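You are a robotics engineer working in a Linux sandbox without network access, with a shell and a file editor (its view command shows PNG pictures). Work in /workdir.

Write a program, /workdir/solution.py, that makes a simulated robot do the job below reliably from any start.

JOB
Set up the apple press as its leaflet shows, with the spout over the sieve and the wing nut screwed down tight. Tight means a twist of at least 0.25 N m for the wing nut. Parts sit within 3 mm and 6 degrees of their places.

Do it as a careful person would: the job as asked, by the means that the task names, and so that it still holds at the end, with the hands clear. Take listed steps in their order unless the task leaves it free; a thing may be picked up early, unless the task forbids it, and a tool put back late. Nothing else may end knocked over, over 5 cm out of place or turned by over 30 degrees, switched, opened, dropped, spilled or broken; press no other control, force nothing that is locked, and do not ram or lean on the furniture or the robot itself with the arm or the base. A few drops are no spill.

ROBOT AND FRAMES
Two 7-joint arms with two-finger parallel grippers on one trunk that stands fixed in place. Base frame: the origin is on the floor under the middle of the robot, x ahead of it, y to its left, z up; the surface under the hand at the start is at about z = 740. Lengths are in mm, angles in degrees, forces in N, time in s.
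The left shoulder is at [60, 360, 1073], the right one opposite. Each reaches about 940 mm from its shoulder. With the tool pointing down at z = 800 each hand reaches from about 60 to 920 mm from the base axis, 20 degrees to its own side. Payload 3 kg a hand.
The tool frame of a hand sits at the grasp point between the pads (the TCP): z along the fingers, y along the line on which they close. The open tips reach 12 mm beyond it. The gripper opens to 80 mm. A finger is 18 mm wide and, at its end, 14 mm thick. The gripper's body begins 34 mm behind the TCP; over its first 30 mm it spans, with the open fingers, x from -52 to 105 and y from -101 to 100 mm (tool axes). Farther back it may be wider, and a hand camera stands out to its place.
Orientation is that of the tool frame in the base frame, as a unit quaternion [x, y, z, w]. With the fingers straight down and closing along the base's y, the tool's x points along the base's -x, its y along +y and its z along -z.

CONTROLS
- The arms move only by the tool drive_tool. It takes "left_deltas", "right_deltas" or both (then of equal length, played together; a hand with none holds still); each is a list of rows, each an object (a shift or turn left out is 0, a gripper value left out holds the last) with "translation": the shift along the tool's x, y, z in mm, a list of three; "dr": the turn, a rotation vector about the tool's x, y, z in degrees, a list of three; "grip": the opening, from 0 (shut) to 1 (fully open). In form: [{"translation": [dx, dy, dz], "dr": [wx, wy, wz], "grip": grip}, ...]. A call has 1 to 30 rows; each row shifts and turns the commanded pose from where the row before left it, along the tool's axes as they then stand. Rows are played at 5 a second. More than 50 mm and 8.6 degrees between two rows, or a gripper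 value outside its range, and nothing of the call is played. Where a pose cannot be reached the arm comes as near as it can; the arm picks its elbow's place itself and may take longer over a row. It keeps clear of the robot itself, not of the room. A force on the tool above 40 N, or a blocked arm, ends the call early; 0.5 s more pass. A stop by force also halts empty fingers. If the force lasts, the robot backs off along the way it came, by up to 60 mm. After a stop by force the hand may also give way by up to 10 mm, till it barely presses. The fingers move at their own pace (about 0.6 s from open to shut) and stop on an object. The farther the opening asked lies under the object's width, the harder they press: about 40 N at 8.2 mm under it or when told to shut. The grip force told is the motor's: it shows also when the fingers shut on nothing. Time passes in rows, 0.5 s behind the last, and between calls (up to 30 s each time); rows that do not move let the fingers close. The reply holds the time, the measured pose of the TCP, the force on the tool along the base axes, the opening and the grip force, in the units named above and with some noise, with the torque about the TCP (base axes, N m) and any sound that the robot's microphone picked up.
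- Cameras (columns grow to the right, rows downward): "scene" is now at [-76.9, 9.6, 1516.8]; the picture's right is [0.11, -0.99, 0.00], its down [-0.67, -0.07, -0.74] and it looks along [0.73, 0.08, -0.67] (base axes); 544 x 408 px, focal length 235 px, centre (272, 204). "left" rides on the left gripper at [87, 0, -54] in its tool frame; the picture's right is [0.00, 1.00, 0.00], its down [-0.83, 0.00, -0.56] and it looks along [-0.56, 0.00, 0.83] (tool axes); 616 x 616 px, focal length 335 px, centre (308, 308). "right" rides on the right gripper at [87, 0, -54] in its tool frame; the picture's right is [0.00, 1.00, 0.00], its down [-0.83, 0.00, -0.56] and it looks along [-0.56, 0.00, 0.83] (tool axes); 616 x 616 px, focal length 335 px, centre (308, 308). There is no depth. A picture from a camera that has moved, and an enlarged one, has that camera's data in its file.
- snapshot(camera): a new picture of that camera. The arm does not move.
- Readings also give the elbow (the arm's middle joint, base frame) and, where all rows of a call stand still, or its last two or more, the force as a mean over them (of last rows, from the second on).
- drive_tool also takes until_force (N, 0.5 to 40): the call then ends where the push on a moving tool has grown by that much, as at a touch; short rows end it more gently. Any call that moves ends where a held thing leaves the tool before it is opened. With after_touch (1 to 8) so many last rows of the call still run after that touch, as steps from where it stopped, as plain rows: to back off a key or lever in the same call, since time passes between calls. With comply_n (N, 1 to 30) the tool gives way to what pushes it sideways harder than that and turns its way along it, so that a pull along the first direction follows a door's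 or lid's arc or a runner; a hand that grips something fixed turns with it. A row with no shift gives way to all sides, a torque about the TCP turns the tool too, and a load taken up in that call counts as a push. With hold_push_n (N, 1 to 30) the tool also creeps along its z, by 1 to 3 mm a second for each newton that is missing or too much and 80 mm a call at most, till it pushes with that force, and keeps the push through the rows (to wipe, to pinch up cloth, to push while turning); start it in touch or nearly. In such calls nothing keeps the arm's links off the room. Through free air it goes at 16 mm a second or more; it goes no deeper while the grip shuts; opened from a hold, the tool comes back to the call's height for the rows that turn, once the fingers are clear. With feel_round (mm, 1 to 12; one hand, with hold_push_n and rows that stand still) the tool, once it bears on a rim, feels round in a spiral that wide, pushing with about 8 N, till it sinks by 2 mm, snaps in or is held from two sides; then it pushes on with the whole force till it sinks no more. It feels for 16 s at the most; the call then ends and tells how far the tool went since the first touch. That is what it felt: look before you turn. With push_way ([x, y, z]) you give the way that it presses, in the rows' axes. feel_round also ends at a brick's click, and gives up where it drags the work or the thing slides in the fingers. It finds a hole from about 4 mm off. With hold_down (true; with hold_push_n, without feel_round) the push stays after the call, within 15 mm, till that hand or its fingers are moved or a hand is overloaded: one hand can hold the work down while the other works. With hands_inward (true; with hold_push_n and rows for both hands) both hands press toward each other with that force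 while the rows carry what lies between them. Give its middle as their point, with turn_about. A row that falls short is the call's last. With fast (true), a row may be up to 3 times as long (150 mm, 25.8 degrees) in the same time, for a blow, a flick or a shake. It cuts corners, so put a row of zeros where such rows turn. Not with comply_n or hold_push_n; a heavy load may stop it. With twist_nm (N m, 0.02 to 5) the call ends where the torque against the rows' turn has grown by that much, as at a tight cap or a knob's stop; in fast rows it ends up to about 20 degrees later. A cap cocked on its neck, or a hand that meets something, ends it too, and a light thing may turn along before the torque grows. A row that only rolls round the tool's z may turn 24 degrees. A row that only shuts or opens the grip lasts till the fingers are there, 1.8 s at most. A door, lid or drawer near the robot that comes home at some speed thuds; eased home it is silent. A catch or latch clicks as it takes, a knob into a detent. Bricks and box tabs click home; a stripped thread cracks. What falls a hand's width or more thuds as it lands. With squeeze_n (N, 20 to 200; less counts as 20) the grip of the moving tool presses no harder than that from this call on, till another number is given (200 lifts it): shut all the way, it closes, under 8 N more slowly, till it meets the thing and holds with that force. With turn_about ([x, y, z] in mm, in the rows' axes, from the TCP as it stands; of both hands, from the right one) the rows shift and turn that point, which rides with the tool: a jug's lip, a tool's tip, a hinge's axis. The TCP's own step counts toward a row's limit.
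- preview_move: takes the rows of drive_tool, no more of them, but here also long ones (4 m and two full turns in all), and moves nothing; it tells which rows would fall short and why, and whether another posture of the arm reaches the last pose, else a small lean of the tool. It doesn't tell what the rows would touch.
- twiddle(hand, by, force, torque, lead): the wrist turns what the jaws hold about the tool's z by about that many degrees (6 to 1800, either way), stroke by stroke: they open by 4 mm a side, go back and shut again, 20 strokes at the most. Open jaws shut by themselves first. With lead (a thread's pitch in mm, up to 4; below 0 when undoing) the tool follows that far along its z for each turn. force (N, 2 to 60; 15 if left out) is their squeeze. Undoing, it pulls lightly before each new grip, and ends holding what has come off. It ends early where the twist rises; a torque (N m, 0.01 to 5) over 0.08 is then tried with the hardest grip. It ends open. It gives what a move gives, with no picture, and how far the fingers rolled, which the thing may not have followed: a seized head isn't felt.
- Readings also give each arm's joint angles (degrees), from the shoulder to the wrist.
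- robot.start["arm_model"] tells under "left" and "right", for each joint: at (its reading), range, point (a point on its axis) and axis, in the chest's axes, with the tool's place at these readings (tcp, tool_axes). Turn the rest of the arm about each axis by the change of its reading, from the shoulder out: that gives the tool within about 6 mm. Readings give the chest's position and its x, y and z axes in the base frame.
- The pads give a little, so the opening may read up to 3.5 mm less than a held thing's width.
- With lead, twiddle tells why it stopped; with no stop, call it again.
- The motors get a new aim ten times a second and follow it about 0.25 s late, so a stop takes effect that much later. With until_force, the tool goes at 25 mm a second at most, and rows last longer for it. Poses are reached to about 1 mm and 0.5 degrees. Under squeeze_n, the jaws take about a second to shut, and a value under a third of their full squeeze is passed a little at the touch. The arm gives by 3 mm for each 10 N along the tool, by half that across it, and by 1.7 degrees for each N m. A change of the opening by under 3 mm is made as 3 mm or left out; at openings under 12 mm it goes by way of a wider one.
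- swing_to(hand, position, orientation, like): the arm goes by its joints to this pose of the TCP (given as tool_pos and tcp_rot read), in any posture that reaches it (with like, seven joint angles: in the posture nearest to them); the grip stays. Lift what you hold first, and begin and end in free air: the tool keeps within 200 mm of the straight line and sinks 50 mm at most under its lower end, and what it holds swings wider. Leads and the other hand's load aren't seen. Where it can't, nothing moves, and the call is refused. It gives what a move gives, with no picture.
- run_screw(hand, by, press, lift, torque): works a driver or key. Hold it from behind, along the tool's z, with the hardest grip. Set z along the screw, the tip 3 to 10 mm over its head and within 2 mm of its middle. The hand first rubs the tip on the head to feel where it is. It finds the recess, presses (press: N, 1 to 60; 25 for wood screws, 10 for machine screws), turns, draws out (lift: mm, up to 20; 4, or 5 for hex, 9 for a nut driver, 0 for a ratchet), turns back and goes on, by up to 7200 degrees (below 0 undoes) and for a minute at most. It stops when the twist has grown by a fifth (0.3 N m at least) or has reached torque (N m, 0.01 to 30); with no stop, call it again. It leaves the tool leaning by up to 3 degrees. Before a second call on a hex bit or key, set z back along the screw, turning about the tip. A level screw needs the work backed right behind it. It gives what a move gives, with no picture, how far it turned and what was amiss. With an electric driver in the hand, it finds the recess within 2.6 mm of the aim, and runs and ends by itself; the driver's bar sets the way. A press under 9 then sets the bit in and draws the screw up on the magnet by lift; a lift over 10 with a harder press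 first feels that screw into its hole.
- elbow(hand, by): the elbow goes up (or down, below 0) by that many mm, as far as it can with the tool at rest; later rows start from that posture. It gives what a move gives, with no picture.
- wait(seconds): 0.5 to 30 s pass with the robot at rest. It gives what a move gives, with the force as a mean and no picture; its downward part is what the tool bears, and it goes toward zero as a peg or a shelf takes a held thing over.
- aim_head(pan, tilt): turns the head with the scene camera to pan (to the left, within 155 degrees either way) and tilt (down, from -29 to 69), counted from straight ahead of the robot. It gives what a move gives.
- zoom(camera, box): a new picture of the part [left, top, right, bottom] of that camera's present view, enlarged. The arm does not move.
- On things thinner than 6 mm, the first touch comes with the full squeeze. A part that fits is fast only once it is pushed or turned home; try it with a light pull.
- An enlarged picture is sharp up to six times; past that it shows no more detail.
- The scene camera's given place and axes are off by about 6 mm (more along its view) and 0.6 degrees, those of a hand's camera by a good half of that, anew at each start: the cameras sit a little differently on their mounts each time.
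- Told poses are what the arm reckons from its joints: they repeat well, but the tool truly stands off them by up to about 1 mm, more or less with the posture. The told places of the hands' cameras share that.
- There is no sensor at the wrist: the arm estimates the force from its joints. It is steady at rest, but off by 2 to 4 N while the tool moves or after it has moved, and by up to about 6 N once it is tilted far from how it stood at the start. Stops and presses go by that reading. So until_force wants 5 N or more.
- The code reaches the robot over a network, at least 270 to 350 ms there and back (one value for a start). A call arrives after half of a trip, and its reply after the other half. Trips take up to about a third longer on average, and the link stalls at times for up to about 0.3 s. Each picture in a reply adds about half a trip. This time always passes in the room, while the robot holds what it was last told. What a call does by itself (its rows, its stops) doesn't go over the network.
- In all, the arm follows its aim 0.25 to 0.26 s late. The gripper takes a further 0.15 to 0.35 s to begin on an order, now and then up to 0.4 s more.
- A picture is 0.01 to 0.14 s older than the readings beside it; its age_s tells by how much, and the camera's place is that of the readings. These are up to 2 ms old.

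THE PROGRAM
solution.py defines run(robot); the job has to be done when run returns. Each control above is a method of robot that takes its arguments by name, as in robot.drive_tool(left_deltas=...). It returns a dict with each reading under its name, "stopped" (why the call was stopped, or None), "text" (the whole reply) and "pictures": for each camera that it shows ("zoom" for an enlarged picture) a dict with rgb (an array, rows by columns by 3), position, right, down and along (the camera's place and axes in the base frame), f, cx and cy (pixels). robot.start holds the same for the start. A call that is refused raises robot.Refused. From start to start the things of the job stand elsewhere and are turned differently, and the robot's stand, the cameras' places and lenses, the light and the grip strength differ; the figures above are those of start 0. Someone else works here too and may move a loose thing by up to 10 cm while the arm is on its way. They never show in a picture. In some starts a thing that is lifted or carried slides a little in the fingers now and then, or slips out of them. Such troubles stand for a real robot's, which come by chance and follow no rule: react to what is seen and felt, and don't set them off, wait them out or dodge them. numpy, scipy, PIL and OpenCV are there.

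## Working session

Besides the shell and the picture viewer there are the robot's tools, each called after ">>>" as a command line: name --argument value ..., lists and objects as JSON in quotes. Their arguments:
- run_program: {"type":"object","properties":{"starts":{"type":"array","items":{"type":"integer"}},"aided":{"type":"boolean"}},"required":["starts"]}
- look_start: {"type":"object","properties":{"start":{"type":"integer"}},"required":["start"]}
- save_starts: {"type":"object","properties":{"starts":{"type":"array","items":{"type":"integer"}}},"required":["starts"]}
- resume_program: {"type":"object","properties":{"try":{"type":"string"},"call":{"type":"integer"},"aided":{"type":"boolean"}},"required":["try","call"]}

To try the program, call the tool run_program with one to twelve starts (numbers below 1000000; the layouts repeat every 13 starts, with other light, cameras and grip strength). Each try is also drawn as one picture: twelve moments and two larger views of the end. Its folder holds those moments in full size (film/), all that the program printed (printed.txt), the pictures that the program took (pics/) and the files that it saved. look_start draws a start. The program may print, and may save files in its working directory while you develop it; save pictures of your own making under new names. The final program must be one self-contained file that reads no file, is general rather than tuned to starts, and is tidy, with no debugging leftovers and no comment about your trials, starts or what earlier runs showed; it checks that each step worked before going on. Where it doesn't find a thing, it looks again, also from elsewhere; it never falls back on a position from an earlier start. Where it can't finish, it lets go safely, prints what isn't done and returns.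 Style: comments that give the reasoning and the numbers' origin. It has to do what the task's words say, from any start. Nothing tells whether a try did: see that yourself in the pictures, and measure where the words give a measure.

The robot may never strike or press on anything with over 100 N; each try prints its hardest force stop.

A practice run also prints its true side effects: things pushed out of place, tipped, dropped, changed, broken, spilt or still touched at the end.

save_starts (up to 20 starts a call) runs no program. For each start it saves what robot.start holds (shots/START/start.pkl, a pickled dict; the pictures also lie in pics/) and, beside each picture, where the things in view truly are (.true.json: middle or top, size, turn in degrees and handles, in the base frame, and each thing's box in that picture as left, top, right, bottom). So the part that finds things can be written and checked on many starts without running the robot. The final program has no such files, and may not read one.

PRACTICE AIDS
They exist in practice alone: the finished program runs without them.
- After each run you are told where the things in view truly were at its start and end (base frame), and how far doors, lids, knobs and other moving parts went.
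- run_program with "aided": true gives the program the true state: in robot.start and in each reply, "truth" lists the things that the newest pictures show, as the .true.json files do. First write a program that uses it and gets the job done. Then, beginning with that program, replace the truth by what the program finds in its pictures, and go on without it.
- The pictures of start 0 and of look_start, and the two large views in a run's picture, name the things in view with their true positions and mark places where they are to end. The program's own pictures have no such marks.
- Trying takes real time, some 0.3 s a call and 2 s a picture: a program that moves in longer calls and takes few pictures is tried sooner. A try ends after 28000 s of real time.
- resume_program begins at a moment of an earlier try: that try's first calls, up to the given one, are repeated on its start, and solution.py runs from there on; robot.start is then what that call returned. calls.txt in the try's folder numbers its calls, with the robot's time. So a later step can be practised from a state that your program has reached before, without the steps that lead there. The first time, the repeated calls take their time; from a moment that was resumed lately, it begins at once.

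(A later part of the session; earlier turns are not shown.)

```bash
cd /workdir && ls && wc -l src/*.py && ls runs | tail -20 && cat dev/mk.sh dev/build.py dev/x_run.py dev/x_log.py
```

```text
dev
pics
runs
shots
solution.py
src
start0
  211 src/a_geom.py
  108 src/b_shapes.py
   36 src/c_kinds.py
  419 src/d_vision.py
  186 src/e_arm.py
  248 src/f_plan.py
  671 src/g_job.py
 1879 total
012_start24
012_start31
012_start4
012_start6
012_start8
013_start2
014_start2
015_start2
016_start2
017_start2
018_start2
019_start2
020_start2
021_start0
021_start1
021_start3
021_start5
022_start0
022_start10
022_start3
#!/bin/bash
# mk.sh tail [run call]
cd /workdir; cp dev/$1.py /tmp/tail.py
if [ -n "$2" ]; then f=$(ls /workdir/runs/$2*/state_$3.pkl); sed -i "s#^RESUME=None#RESUME='$f'#" /tmp/tail.py; fi
python3 dev/build.py dev/x_log.py /tmp/tail.py && python3 -m pyflakes solution.py 2>/dev/null | grep -v redefinition; python3 -c "import ast;ast.parse(open('solution.py').read())"
import sys,glob
def source(names=None):
    fs=sorted(glob.glob('/workdir/src/*.py'))
    if names: fs=[f for f in fs if f.split('/')[-1][0] in names]
    return ''.join(open(f).read() for f in fs)
if __name__=='__main__':
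    s=source()
    for t in sys.argv[1:]: s+='\n'+open(t).read()
    open('/workdir/solution.py','w').write(s.rstrip()+'\n')
RESUME=None
_run=run
def run(robot):
    try:
        if RESUME:
            job=load_state(robot,RESUME); job.assemble(); job.withdraw()
        else: _run(robot)
    except Exception:
        log(traceback.format_exc()); print(traceback.format_exc()[-300:])
    log('== end cpu',round(time.process_time()))
import re,pickle,time,os,traceback
np.set_printoptions(precision=2,suppress=True,linewidth=200)
LOG=open('log.txt','w'); NCALL=[0]; JOB=[None]; TRUTH=[None]; os.makedirs('fits',exist_ok=True)
def log(*a): print(*a,file=LOG,flush=True)
_call=Link.call
def call(self,control,**k):
    r=_call(self,control,**k); NCALL[0]+=1
    side='left' if ('left_deltas' in k or 'left' in (k.get('camera'),k.get('hand'))) else 'right'
    for p in r.get('pictures',{}).values(): p['_n']=NCALL[0]
    if r.get('truth') and control in('snapshot','zoom'): TRUTH[0]=r['truth']; pickle.dump(r['truth'],open(f'fits/{NCALL[0]:04d}_truth.pkl','wb'))
    if control in('snapshot','zoom'): log(f"{NCALL[0]:4d} {control} {side} {k.get('box','')}"); return r
    o={a:b for a,b in k.items() if not a.endswith('deltas')}; R=self.readings
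    log(f"{NCALL[0]:4d} t={R['clock']:.0f} {control[:5]} {side[0]} n={len(k.get(side+'_deltas',[]))} {o or ''} p={R[side+'_tool_pos']} F={R[side+'_wrist_force']} M={R[side+'_ft_torque']} o={R[side+'_opening']} g={R[side+'_grasp_force']} q7={R[side+'_joint angles'][6]}",'STOP '+r['stopped'][:70] if r.get('stopped') else '',['sound '+l for l in r['text'].split('\n') if re.search('sound|thud|heard|click|crack',l)] or '')
    return r
Link.call=call
ALLK={k.name:k for k in (STAND,)+PARTS}
_fit=fit
def fit(shape,T,views,spread,others=(),frame=None,**k):
    X,share=_fit(shape,T,views,spread,others,frame,**k)
    name=[n for n,kk in ALLK.items() if kk.shape is shape]; name=name[0].split()[-1] if name else 'x'
    if len(views)==1:
        F=SAME if frame is None else frame; d=difference(X,T); d=np.r_[d[:3]@F[:3,:3],d[3:]@F[:3,:3]]
        log(f"     fit {name} share={share:.2f} d={d} at={X[:3,3]} yaw={yaw_of(X):.1f} tilt={tilt_of(X):.1f}")
        v=views[0]; im=np.clip(v.rgb-25,0,255).astype(np.uint8).copy()
        P,n,w,dr=outline(shape,X,v,others)
        for p,ww in zip(v.project(P),w): cv2.circle(im,tuple((p*16).astype(int)),12,(0,255,255) if ww==1 else (255,0,255),-1,cv2.LINE_AA,4)
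        tag=f'fits/{NCALL[0]:04d}_{name}'; tag+='b' if os.path.exists(tag+'.jpg') else ''
        if NCALL[0]>43:
            cv2.imwrite(tag+'.jpg',im[::-1,::-1,::-1])
            pickle.dump(dict(pose=v.pose,f=v.f,centre=v.centre,free=np.packbits(v.free),X=X,T=T,frame=frame,share=share,others=[([n for n,kk in ALLK.items() if kk.shape is sh][0],P) for sh,P in others],pic=getattr(v,'pic',None)),open(tag+'.pkl','wb'))
    return X,share
def save_state(job):
    st=dict(things=[(t.kind.name,t.pose) for t in job.things],built=[job.things.index(t) for t in job.built],move=job.move and (job.arms.index(job.move.arm),job.things.index(job.move.thing)),top=job.top,clutter=job.clutter,
        arms=[(a.mount,a.offset,a.stand,job.things.index(a.held) if a.held else None,a.grasp and tuple(a.grasp),a.grip) for a in job.arms],
        start=job.link.robot.start if False else START[0],readings={k:v for k,v in job.link.readings.items() if k not in('pictures','truth')},n=NCALL[0])
    pickle.dump(st,open(f'state_{NCALL[0]}.pkl','wb')); log('STATE',NCALL[0])
START=[None]
class Shim:
    def __init__(s,robot,start): s._r=robot; s.start=start
    def __getattr__(s,n): return getattr(s._r,n)
def load_state(robot,path):
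    st=pickle.load(open(path,'rb')); START[0]=st['start']; NCALL[0]=st['n']
    job=Job(Shim(robot,st['start'])); job.link.readings.update(st['readings']); job.link.readings.update({k:v for k,v in robot.start.items() if k!='pictures'})
    job.things=[Thing(ALLK[n],T) for n,T in st['things']]; job.built=[job.things[k] for k in st['built']]
    if st['move']: job.move=Move(0,job.arms[st['move'][0]],job.things[st['move'][1]],None,None,None)
    job.stand=job.things[0]; job.top,job.clutter=st['top'],st['clutter']
    for a,(m,o,s,h,g,gr) in zip(job.arms,st['arms']):
        a.mount,a.offset,a.stand,a.grip=m,o,s,gr; a.held=None if h is None else job.things[h]; a.grasp=g and Grasp(*g)
    return job
def wrap_method(name,before=None):
    f=getattr(Job,name)
    def g(self,*a,**k):
        if START[0] is None:
            START[0]=dict(self.link.robot.start); START[0]['pictures']={c:{**p,'rgb':np.zeros(p['rgb'].shape[:2]+(0,),np.uint8)} for c,p in START[0]['pictures'].items()}
        if before: before(self,*a,**k)
        try: return f(self,*a,**k)
        except Trouble as e:
            if not hasattr(e,'seen'): e.seen=1; log('TROUBLE',name,e)
            raise
    setattr(Job,name,g)
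def gidx(m):
    for L in (ALL_GRASPS,PRESSES):
        for i,g in enumerate(L[m.thing.kind.name]):
            if g is m.grasp: return i
def lm(tag): return lambda s,m,*a,**k: log(f"== {tag} {m.thing.kind.name} {m.arm.side} g{gidx(m)} cost={m.cost:.1f} from {m.source[:3,3]} yaw {yaw_of(m.source):.0f} to {m.goal[:3,3]} yaw {yaw_of(m.goal):.0f} cpu={time.process_time():.0f}")
wrap_method('advance',lambda s,*a: save_state(s))
wrap_method('take',lm('take')); wrap_method('drag',lm('drag'))
wrap_method('put',lambda s,arm,goal,*a: log('== put',goal[:3,3],round(yaw_of(goal),1)))
wrap_method('survey'); wrap_method('search',lambda s,t,*a: log('== search',t.kind.name))
_calibrate=calibrate
def calibrate(*a):
    r=_calibrate(*a); log('calib',difference(r[0],CAMERA),r[1][:3,3],yaw_of(r[1]),r[2]); return r

_drive=Arm.drive
def drive(self,poses,*a,**k):
    r=_drive(self,poses,*a,**k)
    if len(poses) and not r: log('     err',difference(self.pose,poses[-1]).round(1))
    return r
Arm.drive=drive

NPIC={}
_vi=View.__init__
def vi(self,picture,*a,**k):
    _vi(self,picture,*a,**k); self.pic=picture.get('_n'); self.raw=picture['rgb']
View.__init__=vi
wrap_method('screw',lambda s: (save_state(s),log('== screw')))
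wrap_method('recover',lambda s: (save_state(s),log('== recover'))); wrap_method('inspect',lambda s: log('== inspect')); wrap_method('lay_down',lambda s,*a: log('== lay_down'))

_inp=Job.in_place
def in_place(arm,pose,step):
    r=_inp(arm,pose,step); miss=inv(arm.stand@step.place)@pose; m=step.kind.shape.middle
    log('!! verdict' if not r else '   verdict',step.kind.name,r,(apply(miss,m)-m).round(1),round(wrap(yaw_of(miss),step.kind.period or 1),1),round(tilt_of(miss),1)); return r
Job.in_place=staticmethod(in_place)
_ff=find_fallen
def find_fallen(kind,views,spot,known,tilts):
    t=time.process_time(); r=_ff(kind,views,spot,known,tilts)
    log('!! fallen',kind.name,tilts[0],None if r[0] is None else (apply(r[0],kind.shape.middle),round(lean_of(kind,r[0]))),round(r[1],2),f'{time.process_time()-t:.0f}s'); return r
_fa=Scene.find_at
def find_at(self,thing,spot,views):
    pickle.dump(dict(kind=thing.kind.name,last=thing.pose,spot=spot,known=[(t.kind.name,t.pose) for t in self.things if t is not thing and t.pose is not None],truth=TRUTH[0],
        views=[(np.clip(v.raw,0,255),v.pose,v.f,v.centre,np.packbits(v.free)) for v in views]),open(f'find_{NCALL[0]}.pkl','wb'))
    r=_fa(self,thing,spot,views); log('!! find_at',thing.kind.name,r,thing.pose is not None and (thing.middle,round(lean_of(thing.kind,thing.pose)))); return r
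Scene.find_at=find_at
```

```bash
cd /workdir && cat src/a_geom.py src/b_shapes.py src/c_kinds.py
```

```text
import itertools
from collections import Counter, namedtuple
from contextlib import contextmanager

import cv2
import numpy as np
from scipy import ndimage
from scipy.spatial import cKDTree
from scipy.spatial.transform import Rotation

# ======================================================================================
# Geometry.  Lengths in mm, angles in degrees, poses as 4 x 4 matrices.
# ======================================================================================
EX, EY, EZ = np.eye(3)
SAME = np.eye(4)


def norm(v):
    return np.linalg.norm(v, axis=-1)


def unit(v):
    return v / np.maximum(norm(v), 1e-9)[..., None]


def wrap(angle, period=360.0):
    return (angle + period / 2) % period - period / 2


def pose_of(axes, position=(0.0, 0.0, 0.0)):
    """The pose with these x, y and z axes, which need not be quite square."""
    T = np.eye(4)
    T[:3, :3] = Rotation.from_matrix(np.array(axes, float).T).as_matrix()
    T[:3, 3] = position
    return T


def shift(x=0.0, y=0.0, z=0.0):
    T = np.eye(4)
    T[:3, 3] = x, y, z
    return T


def turn(rotvec):
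    T = np.eye(4)
    T[:3, :3] = cv2.Rodrigues(np.radians(rotvec).astype(float))[0]
    return T


def inv(T):
    return np.linalg.inv(T)


def apply(T, points):
    return np.asarray(points, float) @ T[:3, :3].T + T[:3, 3]


def rotvec_of(T):
    return Rotation.from_matrix(T[..., :3, :3]).as_rotvec(degrees=True)


def heading(v):
    return float(np.degrees(np.arctan2(v[1], v[0])))


def yaw_of(T):
    return heading(T[:3, 0])


def tilt_of(T):
    return float(np.degrees(np.arccos(np.clip(T[2, 2], -1, 1))))


def flat_pose(x, y, z, yaw):
    return shift(x, y, z) @ turn(yaw * EZ)


def raised(T, by):
    return shift(z=by) @ T


def nudged(T, step):
    """T shifted by step[:3] and turned by step[3:] about its own origin, along the outer axes."""
    out = turn(step[3:]) @ T
    out[:3, 3] = T[:3, 3] + step[:3]
    return out


def difference(A, B):
    """The step that nudges B onto A."""
    return np.r_[A[:3, 3] - B[:3, 3], rotvec_of(A @ inv(B))]


def arc(radius, start=0.0, end=360.0, count=24):
    a = np.radians(np.linspace(start, end, count, endpoint=end - start < 360))
    return np.c_[np.cos(a), np.sin(a)] * radius


def rectangle(x0, x1, y0, y1):
    return np.array([[x0, y0], [x1, y0], [x1, y1], [x0, y1]], float)


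def span(half, step):
    """Values from -half to half, with 0 among them."""
    return np.arange(-(half // step), half // step + 1) * step


def grid(*axes):
    return np.stack(np.meshgrid(*axes, indexing="ij"), -1).reshape(-1, len(axes)).astype(float)


class Shape:
    """A rigid thing: convex solids (what hides), points on them (what is in the way), edges (what is seen).

    An edge sample is a point, the edge's direction, the normals of the two faces that meet there, the
    radius by which the edge is rounded, and a flag for a drawn line.  A rod's outline has no faces: both
    normals are zero, and its direction tells on which side of the axis it lies.
    """

    def __init__(self):
        self.solids = []
        self.skin = np.zeros((0, 3))
        self.edges = np.zeros((0, 14))

    @property
    def middle(self):
        return (self.skin.min(0) + self.skin.max(0)) / 2

    def solid(self, outline, z0, z1, T=SAME):
        """A prism over a convex, anticlockwise outline."""
        side = np.roll(outline, -1, 0) - outline
        normals = np.vstack([unit(np.c_[side[:, 1], -side[:, 0], np.zeros(len(side))]), -EZ, EZ])
        offsets = np.r_[(normals[:-2, :2] * outline).sum(1), -z0, z1]
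        rim = np.vstack([np.linspace(p, p + s, int(norm(s) / 5) + 1, endpoint=False) for p, s in zip(outline, side)])
        inner = grid(*[np.arange(low + 4, high - 2, 8) for low, high in zip(outline.min(0), outline.max(0))])
        inner = inner[(inner @ normals[:-2, :2].T < offsets[:-2]).all(1)]
        layers = [(rim, z) for z in np.linspace(z0, z1, int((z1 - z0) / 12) + 2)] + [(inner, z0), (inner, z1)]
        self.skin = np.vstack([self.skin] + [apply(T, np.c_[flat, np.full(len(flat), z)]) for flat, z in layers])
        normals = normals @ T[:3, :3].T
        self.solids.append((normals, offsets + normals @ T[:3, 3]))
        return self

    def tube(self, inner, outer, z0, z1, start=0.0, end=360.0, count=16, T=SAME):
        """A round wall as a ring of convex pieces."""
        angles = np.linspace(start, end, count + 1)
        for a, b in zip(angles, angles[1:]):
            self.solid(np.vstack([arc(outer, a, b, 3), arc(inner, a, b, 2)[::-1]]), z0, z1, T)
        return self

    def edge(self, points, along, face_a, face_b, rounding=0.0, T=SAME, drawn=False):
        vectors = [np.broadcast_to(v, points.shape) @ T[:3, :3].T for v in (along, face_a, face_b)]
        rows = np.hstack([apply(T, points), *vectors, np.tile([rounding, drawn], (len(points), 1))])
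        self.edges = np.vstack([self.edges, rows])
        return self

    def line(self, p, q, face_a, face_b, rounding=0.0, T=SAME, step=3.0, drawn=False):
        p, q = np.array(p, float), np.array(q, float)
        count = max(2, int(norm(q - p) / step))
        points = p + np.outer((np.arange(count) + 1) / (count + 1), q - p)
        return self.edge(points, unit(q - p), face_a, face_b, rounding, T, drawn)

    def circle(self, radius, z, up=1, out=1, rounding=0.0, start=0.0, end=360.0, T=SAME, step=3.0):
        """The rim between a level face (facing up or down) and a round wall (facing out or in).
        The crease at a wall's foot shows as a lower rim would."""
        count = max(8, int(np.radians(end - start) * radius / step))
        radial = np.c_[arc(1.0, start, end, count), np.zeros(count)]
        points = radial * (radius - out * rounding) + (z - up * rounding) * EZ
        return self.edge(points, np.cross(EZ, radial), up * EZ, out * radial, rounding, T)

    def rod(self, radius, z0, z1, step=3.0):
        for ends in ((z0, z1), (z1, z0)):
            self.line(ends[0] * EZ, ends[1] * EZ, np.zeros(3), np.zeros(3), radius, step=step)
        return self

    def slab(self, outline, z0, z1, rounding=0.0, T=SAME, bottom=True, step=3.0):
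        """A convex prism with all its edges."""
        self.solid(outline, z0, z1, T)
        side = np.roll(outline, -1, 0) - outline
        normals = unit(np.c_[side[:, 1], -side[:, 0], np.zeros(len(side))])
        before = np.roll(normals, 1, 0)
        inward = (normals + before) / (1 + (normals * before).sum(1, keepdims=True))
        core = np.c_[outline, np.zeros(len(outline))] - rounding * inward
        low, high = (z0 + rounding) * EZ, (z1 - rounding) * EZ
        for p, q, normal, last in zip(core, np.roll(core, -1, 0), normals, before):
            self.line(p + high, q + high, EZ, normal, rounding, T, step)
            self.line(p + low, p + high, last, normal, rounding, T, step)
            if bottom:
                self.line(p + low, q + low, -EZ, normal, rounding, T, step)
        return self

    def hides(self, T, points, eye, slack=0.4):
        """Which of the points are hidden from the eye by this shape, standing at T and shrunk by slack."""
        back = inv(T)
        local, eye = apply(back, points), apply(back, eye)
        # The ray starts 2 mm off the point, so that an edge is not hidden by its own faces.
        local = local + 2.0 * unit(eye - local)
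        hidden = np.zeros(len(points), bool)
        for normals, offsets in self.solids:
            rate = (eye - local) @ normals.T
            at = (offsets - slack - local @ normals.T) / np.where(np.abs(rate) < 1e-9, 1e-9, rate)
            enter = np.where(rate < 0, at, 0.0).max(1)
            leave = np.where(rate >= 0, at, 1.0).min(1)
            hidden |= np.maximum(enter, 0.0) < np.minimum(leave, 1.0)
        return hidden

    def distance(self, T, points):
        """A lower bound of each point's distance from this shape standing at T; below 0 inside it."""
        local = apply(inv(T), points)
        return np.min([(local @ normals.T - offsets).max(1) for normals, offsets in self.solids], axis=0)


# ======================================================================================
# The things.  All sizes were measured in enlarged pictures of the hand cameras.
# Each part's origin is on its bottom, on the line where the spindle will be.
# ======================================================================================
TABLE_Z = 740.0
TIP_Z = 266.0  # the spindle's tip above the table
RING_X = -102.8  # the beaker's ring; the stand's x axis runs from it to the spindle


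def stand_shape():
    s = Shape().solid(rectangle(-150, 90, -85, 85), 0, 18).solid(arc(45), 18, 73).solid(arc(57.75), 73.2, 80)
    s.solid(arc(6, count=8), 80, TIP_Z).rod(6, 100, 190, step=5)
    for p, q, normal in (((-134, -83), (74, -83), -EY), ((-134, 83), (74, 83), EY),
                         ((-148, -69), (-148, 69), -EX), ((88, -69), (88, 69), EX)):
        s.line((*p, 16), (*q, 16), EZ, normal, 2, step=6).line((*p, 5.6), (*q, 5.6), -EZ, normal, 2, step=9)
    s.circle(57.75, 80, step=4).circle(57.75, 73.2, up=-1, step=6)
    ring = dict(T=shift(RING_X), step=5)
    s.circle(28.75, 23.2, out=-1, **ring).circle(32, 23.2, **ring)
    return s.circle(32, 18, up=-1, **ring).circle(28.75, 18, up=-1, out=-1, **ring)


def beaker_shape():
    s = Shape().tube(25.7, 28, 0, 50).solid(arc(26), 0, 3.5).circle(28, 50).circle(25.7, 50, out=-1).circle(28, 3.5, step=5)
    s.rod(28, 4, 46, step=8)
    s.solids = []  # glass hides nothing
    return s


def sieve_shape():
    s = Shape().tube(21, 29, 17.5, 27).solid(arc(23.5), 0, 17.5).rod(23.5, 2, 12)
    return s.circle(29, 25.8).circle(29, 17.5, up=-1).circle(21, 24.7, out=-1).circle(23.5, 0, up=-1, step=5)


def pan_shape():
    """The spout points along x."""
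    s = Shape().tube(73.5, 76.7, 0, 20.8, 9, 351, 20).solid(arc(75), 0, 3.2).solid(arc(9, count=12), 0, 22.4)
    wall = dict(start=12, end=348, step=5)
    s.circle(76.9, 20.5, rounding=1.5, **wall).circle(73.4, 20.8, out=-1, **wall)
    s.circle(76.6, 0, up=-1, rounding=1.2, **wall).circle(73.4, 3.1, up=-1, out=-1, **wall)
    s.circle(9.2, 22.5, rounding=1.2).circle(6.2, 22.4, out=-1, step=2).circle(9.2, 3.1, up=-1, step=2).rod(9.2, 5, 21, step=4)
    s.solid(rectangle(74, 98.5, -12, 12), 0, 3.2).line((98, -12, 0.3), (98, 12, 0.3), -EZ, EX, step=1.5)
    for sign in (1, -1):
        s.solid(rectangle(74, 98.5, sign * 10.5 - 1.5, sign * 10.5 + 1.5), 0, 21)
        for y, outward in ((sign * 12, sign * EY), (sign * 9, -sign * EY)):
            s.line((77, y, 21), (98.5, y, 21), EZ, outward, step=2).line((98.5, y, 3), (98.5, y, 21), EX, outward, step=2)
        s.line((77, sign * 12, 0.6), (98.5, sign * 12, 0.6), -EZ, sign * EY)
    for angle in (45, 135, 225, 315):  # the lugs that centre the cage
        s.solid(rectangle(64, 74, -4, 4), 3, 16, turn(angle * EZ))
    return s


def cage_shape():
    s = Shape()
    for angle in range(0, 360, 18):
        s.slab(rectangle(55, 62, -7.7, 7.7), 0, 80, 1.0, turn(angle * EZ), bottom=False, step=4)
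    # The slats' upright edges lie too close together to tell apart; their tops and the hoops remain.
    s.edges = s.edges[np.abs(s.edges[:, 5]) < 0.5]
    for z in (8.5, 19, 60.5, 72):
        radial = np.c_[arc(1.0, count=50), np.zeros(50)]
        s.edge(63.4 * radial + z * EZ, np.cross(EZ, radial), radial, radial)
    return s


def bag_shape():
    """Half a round, bulging along y.  The cloth is lumpy and lies about 1.5 mm inside the size that the
    fingers meet, so the exact place comes from the red zigzag seam on top."""
    s = Shape().tube(13, 52.5, 0, 72, 2, 178, 8)
    s.solids = Shape().tube(15, 49.5, 3, 68, 6, 174, 6).solids
    for z, up in ((69, 1), (2, -1)):
        s.circle(50.5, z, up=up, start=8, end=172, step=4)
        for sign in (1, -1):
            s.line((sign * 14, 3, z), (sign * 47, 3, z), up * EZ, -EY, step=4)
    seam = np.c_[arc(1.0, 22.5, 157.5, 24) * np.tile([[34], [30]], (12, 1)), np.full(24, 72)]
    for p, q in zip(seam, seam[1:]):
        s.line(p, q, EZ, EZ, step=1.5, drawn=True)
    return s


def board_shape():
    """Half a round, bulging along y, with a batten on top."""
    s = Shape().tube(7.5, 53.8, 0, 14, 1, 179, 8).slab(rectangle(-34, 34, 21.2, 37.3), 10, 32, 1.8, bottom=False)
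    s.circle(53.8, 13.7, start=5, end=175).circle(53.8, 0, up=-1, start=5, end=175, step=5)
    s.circle(7.1, 13.7, out=-1, start=20, end=160, step=2)
    for sign in (1, -1):
        s.line((sign * 9, 0.9, 13.7), (sign * 53, 0.9, 13.7), EZ, -EY).line((sign * 9, 1.2, 0), (sign * 53, 1.2, 0), -EZ, -EY)
    return s


def block_shape():
    return Shape().slab(rectangle(-42, 42, -10, 10), 0, 20, 1.35, step=2.5)


def plate_shape():
    s = Shape().solid(arc(38), 0, 5).solid(arc(15, count=16), 0, 18.5).solid(arc(13.5, count=16), 0, 20)
    s.circle(38, 5).circle(36, 7, step=6).circle(38, 0, up=-1).circle(15.8, 18.9, step=2)
    return s.circle(6.6, 20, out=-1, step=1.5)


def nut_shape():
    """The wings spread along x."""
    s = Shape().solid(arc(15, count=16), 0, 30).circle(14.7, 0, up=-1, step=2).circle(13.8, 29.8, step=2).rod(15, 0, 7)
    wing = np.array([(14, 6.9), (40, 16), (40, 40), (26.2, 40), (14, 29.1)])
    for angle in (0, 180):
        s.slab(wing, -3.6, 3.6, 1.0, turn(angle * EZ) @ turn(90 * EX), step=2.5)
    s.edges = s.edges[(norm(s.edges[:, :2]) > 16.5) | (s.edges[:, 12] != 1.0)]  # the wings' roots are in the hub
    return s


# A kind of thing.  `rest` is its pose when it lies on the table, `period` the turn after which it looks the
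# same (0: round).  `colour` bounds its redness, blueness and lightness (logarithms, against the table's green);
# that colour is looked for in the level cut at the height `cut`.
Kind = namedtuple("Kind", "name count shape rest period colour cut")
BROWN = ((0.33, -0.32, -0.7), (0.62, 0.0, 0.6))
RED = ((0.58, -0.02, -0.8), (1.5, 0.3, 0.6))
STAND = Kind("stand", 1, stand_shape(), SAME, 360, BROWN, 15)
PAN = Kind("drip pan", 1, pan_shape(), SAME, 360, RED, 12)
CAGE = Kind("cage", 1, cage_shape(), SAME, 18, ((0.17, -0.35, -0.8), (0.46, 0.0, 0.8)), 45)
BAG = Kind("pulp bag", 2, bag_shape(), SAME, 360, ((0.09, -0.18, 0.1), (0.29, 0.2, 1.2)), 45)
BOARD = Kind("half-moon board", 2, board_shape(), SAME, 360, BROWN, 10)
BLOCK = Kind("block", 4, block_shape(), SAME, 180, ((0.17, -0.3, -0.1), (0.39, 0.04, 0.9)), 12)
PLATE = Kind("pressure plate", 1, plate_shape(), SAME, 0, ((0.08, 0.1, -1.2), (0.22, 0.27, -0.05)), 5)
NUT = Kind("wing nut", 1, nut_shape(), shift(z=15) @ turn(-90 * EX) @ shift(z=-20), 360, RED, 15)
SIEVE = Kind("sieve", 1, sieve_shape(), SAME, 0, ((0.08, -1.2, -0.3), (0.4, -0.2, 0.9)), 23)
BEAKER = Kind("beaker", 1, beaker_shape(), SAME, 0, ((-0.06, 0.035, 0.08), (0.14, 0.2, 0.8)), 4)
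# Large things come first, so that a piece of one isn't taken for a small thing of the same colour.
PARTS = (PAN, CAGE, BAG, BOARD, BLOCK, PLATE, NUT, SIEVE, BEAKER)
TABLE_COLOUR = ((-0.08, -0.05, -0.9), (0.085, 0.075, 0.4))
LEAFLET_COLOUR = ((0.06, -0.05, -0.1), (0.26, 0.2, 1.3))
LEAFLET_SHAPE = Shape().solid(np.array([(-96.5, 0), (96.5, 0), (0, 265)]), -210, 210, turn(90 * EX))  # a tent of card


def lean_of(kind, T):
    """By how much a thing is tilted from the way it rests on the table."""
    return tilt_of(T @ inv(kind.rest))


def righted(kind, T):
    """Of the poses in which a thing looks as at T, the one that is tilted least."""
    flips = {BLOCK.name: [angle * EX for angle in (90, 180, 270)], CAGE.name: [180 * EX], NUT.name: [180 * EZ]}
    about = shift(*kind.shape.middle)
    alike = [T] + [T @ about @ turn(flip) @ inv(about) for flip in flips.get(kind.name, ())]
    return min(alike, key=lambda pose: lean_of(kind, pose))
```

```bash
cd /workdir && cat src/d_vision.py
```

```text
# ======================================================================================
# Vision: colours tell where to look, and a thing's edges, fitted to the picture, tell its pose.
# ======================================================================================
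class View:
    """A picture, the camera's pose, and which pixels the camera's own hand leaves free."""

    def __init__(self, picture, pose, hand=()):
        self.pose, self.f = pose, picture["f"]
        self.centre = np.array([picture["cx"], picture["cy"]]) - 0.5  # pixel middles lie at half numbers
        # In logarithms, a contrast doesn't depend on the light; the 25 keeps the grain of dark places down.
        self.rgb = cv2.GaussianBlur(np.asarray(picture["rgb"], np.float32) + 25, (0, 0), 0.8)
        self.tone = np.log(self.rgb)
        self.free = np.zeros(self.tone.shape[:2], np.uint8)
        self.free[4:-4, 4:-4] = 1
        for corners in hand:
            cv2.fillConvexPoly(self.free, cv2.convexHull(self.project(corners).round().astype(np.int32)), 0)
        green = self.tone[..., 1] - self.tone[..., [0, 2]].mean(2) > 0.05
        green &= self.tone[..., 1] - self.tone[..., 0] > 0.05
        relative = self.tone - np.median(self.tone[green] if green.any() else self.tone[0], axis=0)
        self.colours = np.dstack([relative[..., [0, 2]] - relative[..., [1]], relative.mean(2)])

    @property
    def eye(self):
        return self.pose[:3, 3]

    def project(self, points, pose=None):
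        local = apply(inv(self.pose if pose is None else pose), points)
        return local[..., :2] / np.maximum(local[..., 2:], 1.0) * self.f + self.centre

    def pixel_size(self, point):
        return max(apply(inv(self.pose), point)[2], 20.0) / self.f

    def sample(self, image, pixels):
        u, v = np.moveaxis(np.rint(pixels).astype(int), -1, 0)
        return image[np.clip(v, 0, image.shape[0] - 1), np.clip(u, 0, image.shape[1] - 1)]

    def sees(self, points):
        return self.sample(self.free, self.project(points)) > 0

    def shows(self, colour, points):
        values = self.sample(self.colours, self.project(points))
        return ((values > colour[0]) & (values < colour[1])).all(-1)


def outline(shape, T, view, others=()):
    """The edges of a shape at T that show in the view, with the things `others` in the way: their points,
    their normals in the picture, how plainly each shows, and which are drawn lines."""
    E = shape.edges
    points = apply(T, E[:, :3])
    along, face_a, face_b = (E[:, k:k + 3] @ T[:3, :3].T for k in (3, 6, 9))
    sight = unit(view.eye - points)
    front_a, front_b, rod = (face_a * sight).sum(1) > 0, (face_b * sight).sum(1) > 0, ~face_a.any(1)
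    # A rounded edge shows where the line of sight grazes it, or, between two visible faces, at its middle.
    grazed = (front_a ^ front_b) | rod
    outward = unit(np.cross(along, sight))
    outward *= np.where((outward * (face_a + face_b)).sum(1) < 0, -1, 1)[:, None]
    points = points + E[:, 12:13] * np.where(grazed[:, None], outward, unit(face_a + face_b))
    shown = (front_a | front_b | rod) & view.sees(points)
    for thing, pose in ((shape, T), *others):
        shown[shown] = ~thing.hides(pose, points[shown], view.eye)
    points, drawn = points[shown], E[shown, 13] > 0
    tangent = view.project(points + along[shown] * 0.1) - view.project(points)
    return points, unit(tangent[:, ::-1] * (1, -1)), np.where(grazed[shown] | drawn, 1.0, 0.4), drawn


def edge_count(shape, T, views, others=()):
    return sum(len(outline(shape, T, view, others)[0]) for view in views)


def nearest_edges(view, pixels, normals, drawn, reach):
    """Searches along each normal, reach pixels each way, for a step of colour (or a red line): its offset and strength."""
    offsets = span(reach.max() + 3, 0.5)
    profile = 0
    for aside in (-1.5, 0, 1.5):
        at = pixels + aside * normals[:, ::-1] * (1, -1) * ~drawn[:, None]
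        at = (at[:, None] + normals[:, None] * offsets[:, None]).astype(np.float32)
        profile = profile + cv2.remap(view.rgb, at[..., 0], at[..., 1], cv2.INTER_LINEAR,
                                      borderMode=cv2.BORDER_REPLICATE) / 3
    profile = profile / profile.mean(1, keepdims=True)  # not logarithms: they would shift a blurred edge
    change = profile[:, 6:-4] - profile[:, 4:-6]
    grey = change.mean(2, keepdims=True)
    step = np.sqrt(grey[..., 0] ** 2 + 4 * ((change - grey) ** 2).sum(2))  # hue counts double: shadows have little
    red = profile[..., 0] - profile[..., 1]
    strength = np.where(drawn[:, None], np.maximum(2 * red[:, 5:-5] - red[:, :-10] - red[:, 10:], 0), step)
    offsets, middle = offsets[6:-6], strength[:, 1:-1]
    near = np.abs(offsets) / reach[:, None]
    peaks = (middle >= strength[:, 2:]) & (middle > strength[:, :-2]) & (near <= 1)
    merit = peaks * np.sqrt(middle) * np.exp(-1.4 * near ** 2)
    best = merit.argmax(1)
    a, b, c = (strength[np.arange(len(best)), best + k] for k in range(3))
    return offsets[best] + 0.25 * (a - c) / np.minimum(a - 2 * b + c, -1e-6), b * (merit.max(1) > 0)


def adjust(scene, spread, windows):
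    """Robust least squares on edges.  scene(x) lists (shape, pose, view, camera pose, things in the way); x starts
    at 0 and is expected within spread; windows are the shrinking distances (mm) within which edges are looked for.
    Returns x and the share of the edges in view that were found where the fit has them."""
    spread = np.array(spread, float)
    x, share = np.zeros(len(spread)), 0.0
    for window in windows:
        found, expected = {}, 0.0
        for k, (shape, T, view, camera, others) in enumerate(scene(x)):
            view.pose = camera
            points, normals, weights, drawn = outline(shape, T, view, others)
            if len(points) < 8:
                continue
            size, pixels = view.pixel_size(points.mean(0)), view.project(points)
            # Where a thing has drawn lines, its other edges are lumpy cloth: four times less exact.
            loose = np.where(drawn | ~shape.edges[:, 13].any(), 1.0, 4.0)
            reach = np.maximum(2, np.maximum(window, 0.6 * loose) / size)
            offsets, strength = nearest_edges(view, pixels, normals, drawn, reach)
            real = strength > 0.03  # the grain stays under this
            found[k] = [v[real] for v in (apply(inv(T), points), pixels + normals * offsets[:, None],
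                                          normals * (size / loose[:, None]), weights,
                                          np.full(len(points), max(0.5, 0.6 * size)))]
            expected += weights[real | (view.sample(view.rgb, pixels).min(1) < 265)].sum()  # glare swallows edges
        if not found:
            return x, 0.0

        def misfit(x):
            return np.concatenate([((view.project(apply(T, found[k][0]), camera) - found[k][1]) * found[k][2]).sum(1)
                                   for k, (_, T, view, camera, _) in enumerate(scene(x)) if k in found])

        weights, allowed = (np.concatenate([entry[k] for entry in found.values()]) for k in (3, 4))
        errors = misfit(x)
        J = np.stack([(misfit(x + step) - errors) / 0.01 for step in 0.01 * np.eye(len(x))], 1)
        for _ in range(3):
            w = weights / 0.3 ** 2 / (1 + (errors / (0.25 * window)) ** 2)  # an edge is good to 0.3 mm
            step = np.linalg.solve(J.T @ (J * w[:, None]) + np.diag(spread ** -2), J.T @ (errors * w) + x / spread ** 2)
            x, errors = x - step, errors - J @ step
        share = weights[np.abs(errors) < allowed].sum() / (expected + 4)  # a few edges prove little
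    return x, share


def fit(shape, T, views, spread, others=(), frame=None, windows=(2.5, 1.5, 1.0, 0.7)):
    """Refines a pose.  spread: how far it may be off, along and about the axes of `frame` (level, if left out)."""
    frame = shift(*T[:3, 3]) if frame is None else frame
    local = inv(frame) @ T

    def scene(x):
        return [(shape, frame @ nudged(SAME, x) @ local, view, view.pose, others) for view in views]

    x, share = adjust(scene, spread, windows)
    return scene(x)[0][1], share


def contrast_met(shape, poses, shifts, view, cell, others=(), most=200):
    """For each of the poses and each of its shifts: how much contrast up to `most` of the shape's edge points meet,
    in the picture scaled to cell mm a pixel."""
    shifts = np.broadcast_to(shifts, (len(poses), *shifts.shape[-2:]))
    middles = view.project(apply(poses[0], shape.middle) + shifts[0])
    size = view.pixel_size(apply(poses[0], shape.middle) + shifts[0].mean(0))
    margin = (1.3 * norm(shape.skin - shape.middle).max() + 25) / size
    low, high = (np.clip(v, 0, view.tone.shape[1::-1]).astype(int) for v in (middles.min(0) - margin, middles.max(0) + margin))
    scores = np.zeros(shifts.shape[:2])
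    if (high - low).min() < 24:
        return scores
    scale = min(1.0, size / cell)
    small = cv2.resize(view.tone[low[1]:high[1], low[0]:high[0]], None, fx=scale, fy=scale, interpolation=cv2.INTER_AREA)
    small = cv2.GaussianBlur(small, (0, 0), 0.6)
    down, right = np.gradient(small + (small - small.mean(2, keepdims=True)), axis=(0, 1))
    # Eight maps of the contrast across each direction, less that along it, and a ninth of red lines.
    maps = [norm(right * c + down * s) for c, s in arc(1.0, count=16)[:8].astype(np.float32)]
    maps = [np.maximum(maps[k] - maps[k - 4], 0) for k in range(8)]
    red = small[..., 0] - small[..., 1]
    maps.append(3 * np.maximum(red - cv2.GaussianBlur(red, (0, 0), 3), 0))
    maps = np.stack([cv2.GaussianBlur(m / (m + 0.08), (0, 0), 0.8) for m in maps])
    maps[:, [0, -1]] = maps[:, :, [0, -1]] = 0
    for k, T in enumerate(poses):
        points, normals, weights, drawn = (v[::1 + len(v) // most] for v in outline(shape, T, view, others))
        layer = np.where(drawn, 8, np.rint(np.arctan2(normals[:, 1], normals[:, 0]) * 8 / np.pi).astype(int) % 8)
        pixels = (view.project(points + shifts[k][:, None]) - low + 0.5) * scale
        u, v = np.moveaxis(np.clip(pixels, 0, np.array(maps.shape[:0:-1]) - 1).astype(int), -1, 0)
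        scores[k] = maps[layer, v, u] @ np.sqrt(weights) / (np.sqrt(weights).sum() + most / 20)
    return scores


def scan(shape, poses, shifts, views, cell, others=(), handicap=0.0):
    """Tries each of the poses with each of the shifts, and returns the one whose edges meet the most contrast."""
    scores = sum(contrast_met(shape, poses, shifts, view, cell, others) for view in views) - handicap
    i, j = np.unravel_index(scores.argmax(), scores.shape)
    return shift(*shifts[j]) @ poses[i]


def spun(kind, T, rotvecs):
    """The pose turned about the thing's middle by each of the rotation vectors.
    The pan turns about its hub: its rim then scores the same at every angle, and the spout decides."""
    about = shift(*apply(T, kind.shape.middle * (0, 0, 1) if kind is PAN else kind.shape.middle))
    return [about @ turn(rotvec) @ inv(about) @ T for rotvec in rotvecs]


def locate(kind, T, views, within, turned, others=(), rise=0.05):
    """The pose of a thing that rests within so many mm and degrees of T, and the share of its edges found."""
    stages = [(max(1.0, within / 10), within, turned)]
    if stages[0][0] > 1.0 or kind is BAG:
        stages.append((0.5, 3.0, 7.0) if kind is BAG else (1.0, 4.0, 9.0))  # the seam's zigzag is fine
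    for cell, within, turned in stages:
        poses = spun(kind, T, np.outer(span(min(turned, kind.period / 2), 3.0 * cell), EZ))
        steps = span(within, 1.5 * cell)
        T = scan(kind.shape, poses, grid(steps, steps, [0]), views[:1], cell, others)
    return fit(kind.shape, T, views, (3, 3, rise, 0.01, 0.01, 5 if kind.period else 0.01), others)


CELL = 4.0  # mm, of the maps of the table
AREA = np.arange(360, 1120, CELL), np.arange(-800, 800, CELL)  # what the two hands can reach of it, and a margin


def colour_map(colour, height, views):
    """For each cell of the level cut at this height: the share of the views in which it has that colour."""
    cells = grid(*AREA, [TABLE_Z + height])
    seen = np.array([view.sees(cells) for view in views])
    share = (np.array([view.shows(colour, cells) for view in views]) & seen).sum(0) / np.maximum(seen.sum(0), 1)
    return share.reshape(len(AREA[0]), -1).astype(np.float32)


def table_map(views):
    """The cells of the table top: the convex hull of its large green patches."""
    green = ndimage.binary_opening(colour_map(TABLE_COLOUR, 0, views) > 0.6, np.ones((7, 7)))
    top = np.zeros(green.shape, np.uint8)
    if green.any():
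        cv2.fillConvexPoly(top, cv2.convexHull(np.argwhere(green)[:, ::-1].astype(np.int32)), 1)
    return top > 0


def likely_places(kind, views, where, known, number):
    """Poses on the cells `where`, and off the known things, at which the kind's footprint fits a patch of its colour.
    The best come first."""
    patch = colour_map(kind.colour, kind.cut, views)
    rest = shift(*-apply(kind.rest, kind.shape.middle)[:2]) @ kind.rest
    skin = apply(rest, kind.shape.skin)
    half = int(norm(skin[:, :2]).max() / CELL) + 4
    angles = np.arange(0, kind.period, 15) if kind.period > 90 else [0]
    scores = []
    for angle in angles:
        inside, hull = np.zeros((2, 2 * half + 1, 2 * half + 1), np.uint8)
        at = np.rint(apply(turn(angle * EZ), skin)[:, 1::-1] / CELL + half).astype(np.int32)
        inside[at[:, 1], at[:, 0]] = 1
        inside = cv2.morphologyEx(inside, cv2.MORPH_CLOSE, np.ones((3, 3), np.uint8))
        cv2.fillConvexPoly(hull, cv2.convexHull(at), 1)
        around = cv2.dilate(hull, np.ones((7, 7), np.uint8)) - hull
        scores.append(cv2.filter2D(patch, -1, (inside / inside.sum() - around / around.sum()).astype(np.float32)))
    best = np.max(scores, 0) * where
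    peaks = np.argwhere((best == ndimage.maximum_filter(best, 9)) & (best > 0.1))
    poses = (flat_pose(AREA[0][i], AREA[1][j], TABLE_Z, angles[np.argmax([s[i, j] for s in scores])]) @ rest
             for i, j in sorted(peaks, key=lambda at: -best[tuple(at)]))
    return list(itertools.islice((T for T in poses if not overlaps(kind, T, known, 0.3)), number))


def best_views(kind, T, views, others):
    """The views that show much of a thing at T from near by, the best first."""
    def merit(view):
        return edge_count(kind.shape, T, [view], others) / norm(view.eye - T[:3, 3]) ** 0.5

    merits = [merit(view) for view in views]
    return [views[k] for k in np.argsort(merits)[::-1] if merits[k] > 0.5 * max(merits)]


def colour_share(kind, T, views):
    """How much of a thing at T has its kind's colour."""
    points = apply(T, kind.shape.skin[::5] * 0.95 + kind.shape.middle * 0.05)
    return np.mean([view.shows(kind.colour, points)[view.sees(points)].mean() for view in views])


def detect(kind, views, where, known, number, together=3, rise=0.05):
    """Up to `number` poses of things of this kind that rest on the table and aren't among the known (shape, pose)."""
    found = []
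    for T in likely_places(kind, views, where, known, number + 2):
        others = [(shape, pose) for shape, pose in known if norm(pose[:3, 3] - T[:3, 3]) < 300]
        good = best_views(kind, T, views, others)[:together]
        if good:
            T, share = locate(kind, T, good, 18, 180, others, rise)
            found.append((share * min(1.0, 2 * colour_share(kind, T, good)), T))
    poses = []
    for share, T in sorted(found, key=lambda entry: -entry[0]):
        if share > 0.42 and not overlaps(kind, T, known + [(kind.shape, pose) for pose in poses], 0.05):
            poses.append(T)
    return poses[:number]


def attitudes(kind, tilts):
    """A thing's turns, 22.5 degrees apart, that tilt it by these angles from the way it rests."""
    round_ = kind.period < 90 or kind is PAN
    turns = []
    for tilt in tilts:
        count = max(1, round(16 * np.sin(np.radians(tilt))))
        for own in [0] if round_ else np.arange(count) * 360 / count:
            T = turn(tilt * EX) @ turn(own * EZ) @ kind.rest
            if lean_of(kind, righted(kind, T)) > tilt - 1:  # otherwise a smaller tilt looks the same
                turns += [turn(yaw * EZ) @ T for yaw in ([0] if round_ and count == 1 else np.arange(0, 360, 22.5))]
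    return turns


def find_fallen(kind, views, spot, known, tilts):
    """A thing that has come to lie within 150 mm of the spot, on the table or on known things, tilted by about one
    of these angles.  Returns its pose and how well the views bear it out (0 to 1)."""
    shape, step, half = kind.shape, 8.0, 36
    heights = np.full((2 * half + 1,) * 2, TABLE_Z)
    for other, pose in known:
        points = apply(pose, other.skin[other.skin[:, 2] < 81])  # nothing stays on the spindle's tip
        at = np.clip(np.rint((points[:, :2] - spot[:2]) / step).astype(int) + half, 0, 2 * half)
        np.maximum.at(heights, tuple(at.T), points[:, 2])

    def coloured(points):
        return np.mean([view.shows(kind.colour, points) for view in views], 0)

    # Only the 500 places that show its colour best are tried; the beaker has none, and gets the nearest.
    cells = grid(span(18, 1), span(18, 1)).astype(int) + half
    ground = np.c_[spot[:2] + (cells - half) * step, heights[tuple(cells.T)]]
    promise = coloured(ground[:, None] + grid(span(12, 12), span(12, 12), [8, 24])).mean(1) - norm(cells - half) / 100
    cells, ground = (v[np.argsort(-promise)[:500]] for v in (cells, ground))
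    poses, shifts, colours = [], [], []
    for T in attitudes(kind, tilts):
        points = (shape.skin[::1 + len(shape.skin) // 240] - shape.middle) @ T[:3, :3].T
        under = cells[:, None] + np.rint(0.85 * points[:, :2] / step).astype(int)  # 0.85: room to slide into a gap
        middles = np.c_[ground[:, :2], (heights[under[..., 0], under[..., 1]] - points[:, 2]).max(1)]
        poses.append(shift(*middles[0] - apply(T, shape.middle)) @ T)
        shifts.append(middles - middles[0])
        colours.append(coloured(middles[:, None] + 0.85 * points[::10]).mean(1))
    if not poses:
        return None, 0.0
    shifts = np.array(shifts)
    scores = np.mean([contrast_met(shape, poses, shifts, view, 3.5, most=80) for view in views], 0) + 0.15 * np.array(colours)
    turns = np.array(poses)[:, :3, :3]
    found = []
    for _ in range(8):
        i, j = np.unravel_index(scores.argmax(), scores.shape)
        found.append(settle(kind, shift(*shifts[i, j]) @ poses[i], views, known))
        alike = np.einsum("nij,ij->n", turns, turns[i]) > 1 + 2 * np.cos(np.radians(35))
        scores[np.ix_(alike, norm(ground - ground[j]) < 25)] = 0
        if found[-1][1] > 0.85:
            break
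    return max(found, key=lambda entry: entry[1])


def settle(kind, T, views, known):
    """Refines a pose that may be off by 12 mm and 12 degrees in every way.  Returns it, and how well it is borne out."""
    others = [(shape, pose) for shape, pose in known if norm(pose[:2, 3] - T[:2, 3]) < 220]
    for cell in (2.4, 1.2, 0.6)[:3 if kind is BAG else 2]:  # the seam's zigzag is fine
        poses = spun(kind, T, grid(*[span(4 * cell, 4 * cell)] * 3))
        T = scan(kind.shape, poses, grid(*[span(4 * cell, 1.33 * cell)] * 3), views, cell, others)
        if kind in (PAN, CAGE):
            T = scan(kind.shape, spun(kind, T, np.outer(span(kind.period / 2, 3), T[:3, 2])), np.zeros((1, 3)), views, cell, others)
    T, share = fit(kind.shape, T, views, (4, 4, 4, 6, 6, 6), others, windows=(3.5, 2.5, 1.5, 1.0, 0.7))
    # What is mostly hidden, or lies inside another thing, fits by chance.
    shown, whole = (edge_count(kind.shape, T, views, hiding) for hiding in (others, ()))
    if overlaps(kind, T, others, 0.15, -2) or apply(T, kind.shape.skin)[:, 2].min() < TABLE_Z - 5:
        return T, 0.0
    return righted(kind, T), share * min(1.0, 2 * shown / max(whole, 1))


def overlaps(kind, T, things, share, gap=2.0):
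    points = apply(T, kind.shape.skin[::3])
    return any((shape.distance(pose, points) < gap).mean() > share for shape, pose in things if shape.solids)


def calibrate(shots, stand):
    """Where a hand camera truly sits, from its shots (view, tool pose) of the stand, which is roughly at `stand`.
    Returns the camera's pose in the tool's frame, the stand's pose and the share of edges found."""
    def solution(x):
        return CAMERA @ nudged(SAME, x[:6]), nudged(stand, np.r_[x[6:9], 0, 0, x[9]])

    def scene(x):
        mount, T = solution(x)
        return [(STAND.shape, T, view, shift(*wobble) @ tool @ mount, ())
                for (view, tool), wobble in zip(shots, x[10:].reshape(-1, 3))]

    # The task's figures: the mount is off by some 4 mm and 0.4 degrees, and the arm errs a little in each posture.
    spread = [4, 4, 4, 0.5, 0.5, 0.5, 8, 8, 0.3, 2] + [0.3] * 3 * len(shots)
    x, share = adjust(scene, spread, (12, 9, 7, 5, 4, 3, 2, 1.5, 1, 0.7))
    return *solution(x), share


def find_leaflet(views):
    """The leaflet's pose, or None.  It faces the robot, so its foot is a line with white behind and green in front."""
    white, green = colour_map(LEAFLET_COLOUR, 0, views), colour_map(TABLE_COLOUR, 0, views)
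    found = []
    for yaw in span(30, 2):
        behind, before = strips = np.zeros((2, 131, 131), np.float32)
        for strip, (x0, x1) in zip(strips, ((2, 24), (-24, -2))):
            corners = rectangle(x0, x1, -210, 210) @ turn(-yaw * EZ)[:2, :2]
            cv2.fillConvexPoly(strip, np.rint(corners[:, ::-1] / CELL + 65).astype(np.int32), 1)
            strip /= strip.sum()
        score = sum(cv2.filter2D(colour, -1, weights, borderType=cv2.BORDER_CONSTANT)
                    for colour, weights in ((white, 2 * behind - before), (green, before - behind)))
        i, j = np.unravel_index(score.argmax(), score.shape)
        found.append((score[i, j], flat_pose(AREA[0][i], AREA[1][j], TABLE_Z, yaw) @ shift(96.5)))
    score, pose = max(found, key=lambda entry: entry[0])
    return pose if score > 1.8 else None  # a perfect foot scores 3


def clutter(views, top, known):
    """Points on whatever else stands on the table (the leaflet, fruit), and a fence along its far edges.

    A spot in the air is free if any view shows the green table behind it; it is taken if a view shows
    something there that is neither the table nor a known thing, and it stands on other such spots."""
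    leaflet = [(LEAFLET_SHAPE, pose) for pose in [find_leaflet(views)] if pose is not None]
    xs, ys, zs = AREA[0][::3], AREA[1][::3], TABLE_Z + np.arange(36, 320, 12)
    spots = grid(xs, ys, zs)
    free, strange = np.zeros((2, len(spots)), bool)
    for view in views:
        unknown = view.free.copy()
        for shape, pose in known + leaflet:
            pixels = view.project(apply(pose, shape.skin))
            if np.abs(pixels).max() < 3000:  # not behind the camera
                cv2.fillConvexPoly(unknown, cv2.convexHull(pixels.astype(np.int32)), 0)
        free |= view.shows(TABLE_COLOUR, spots) & view.sees(spots)
        strange |= view.sample(cv2.erode(unknown, np.ones((9, 9), np.uint8)), view.project(spots)) > 0
    free, strange = (v.reshape(len(xs), len(ys), -1) for v in (free, strange))
    top = top[::3, ::3]
    base = ndimage.binary_opening(strange[..., 0] & ~free[..., 0] & ndimage.binary_erosion(top, iterations=3))
    taken = np.logical_and.accumulate(~free, axis=2) & base[..., None]
    taken &= ~ndimage.binary_erosion(taken)
    # Beyond the table there may be walls, except toward the robot.
    fence = ndimage.binary_dilation(top, iterations=3) & ~ndimage.binary_dilation(top, iterations=2)
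    fence &= np.arange(len(xs))[:, None] > np.argwhere(top)[:, 0].min() + 8
    taken[..., ::2] |= fence[..., None]
    return np.vstack([spots[taken.ravel()]] + [apply(pose, shape.skin) for shape, pose in leaflet])
```

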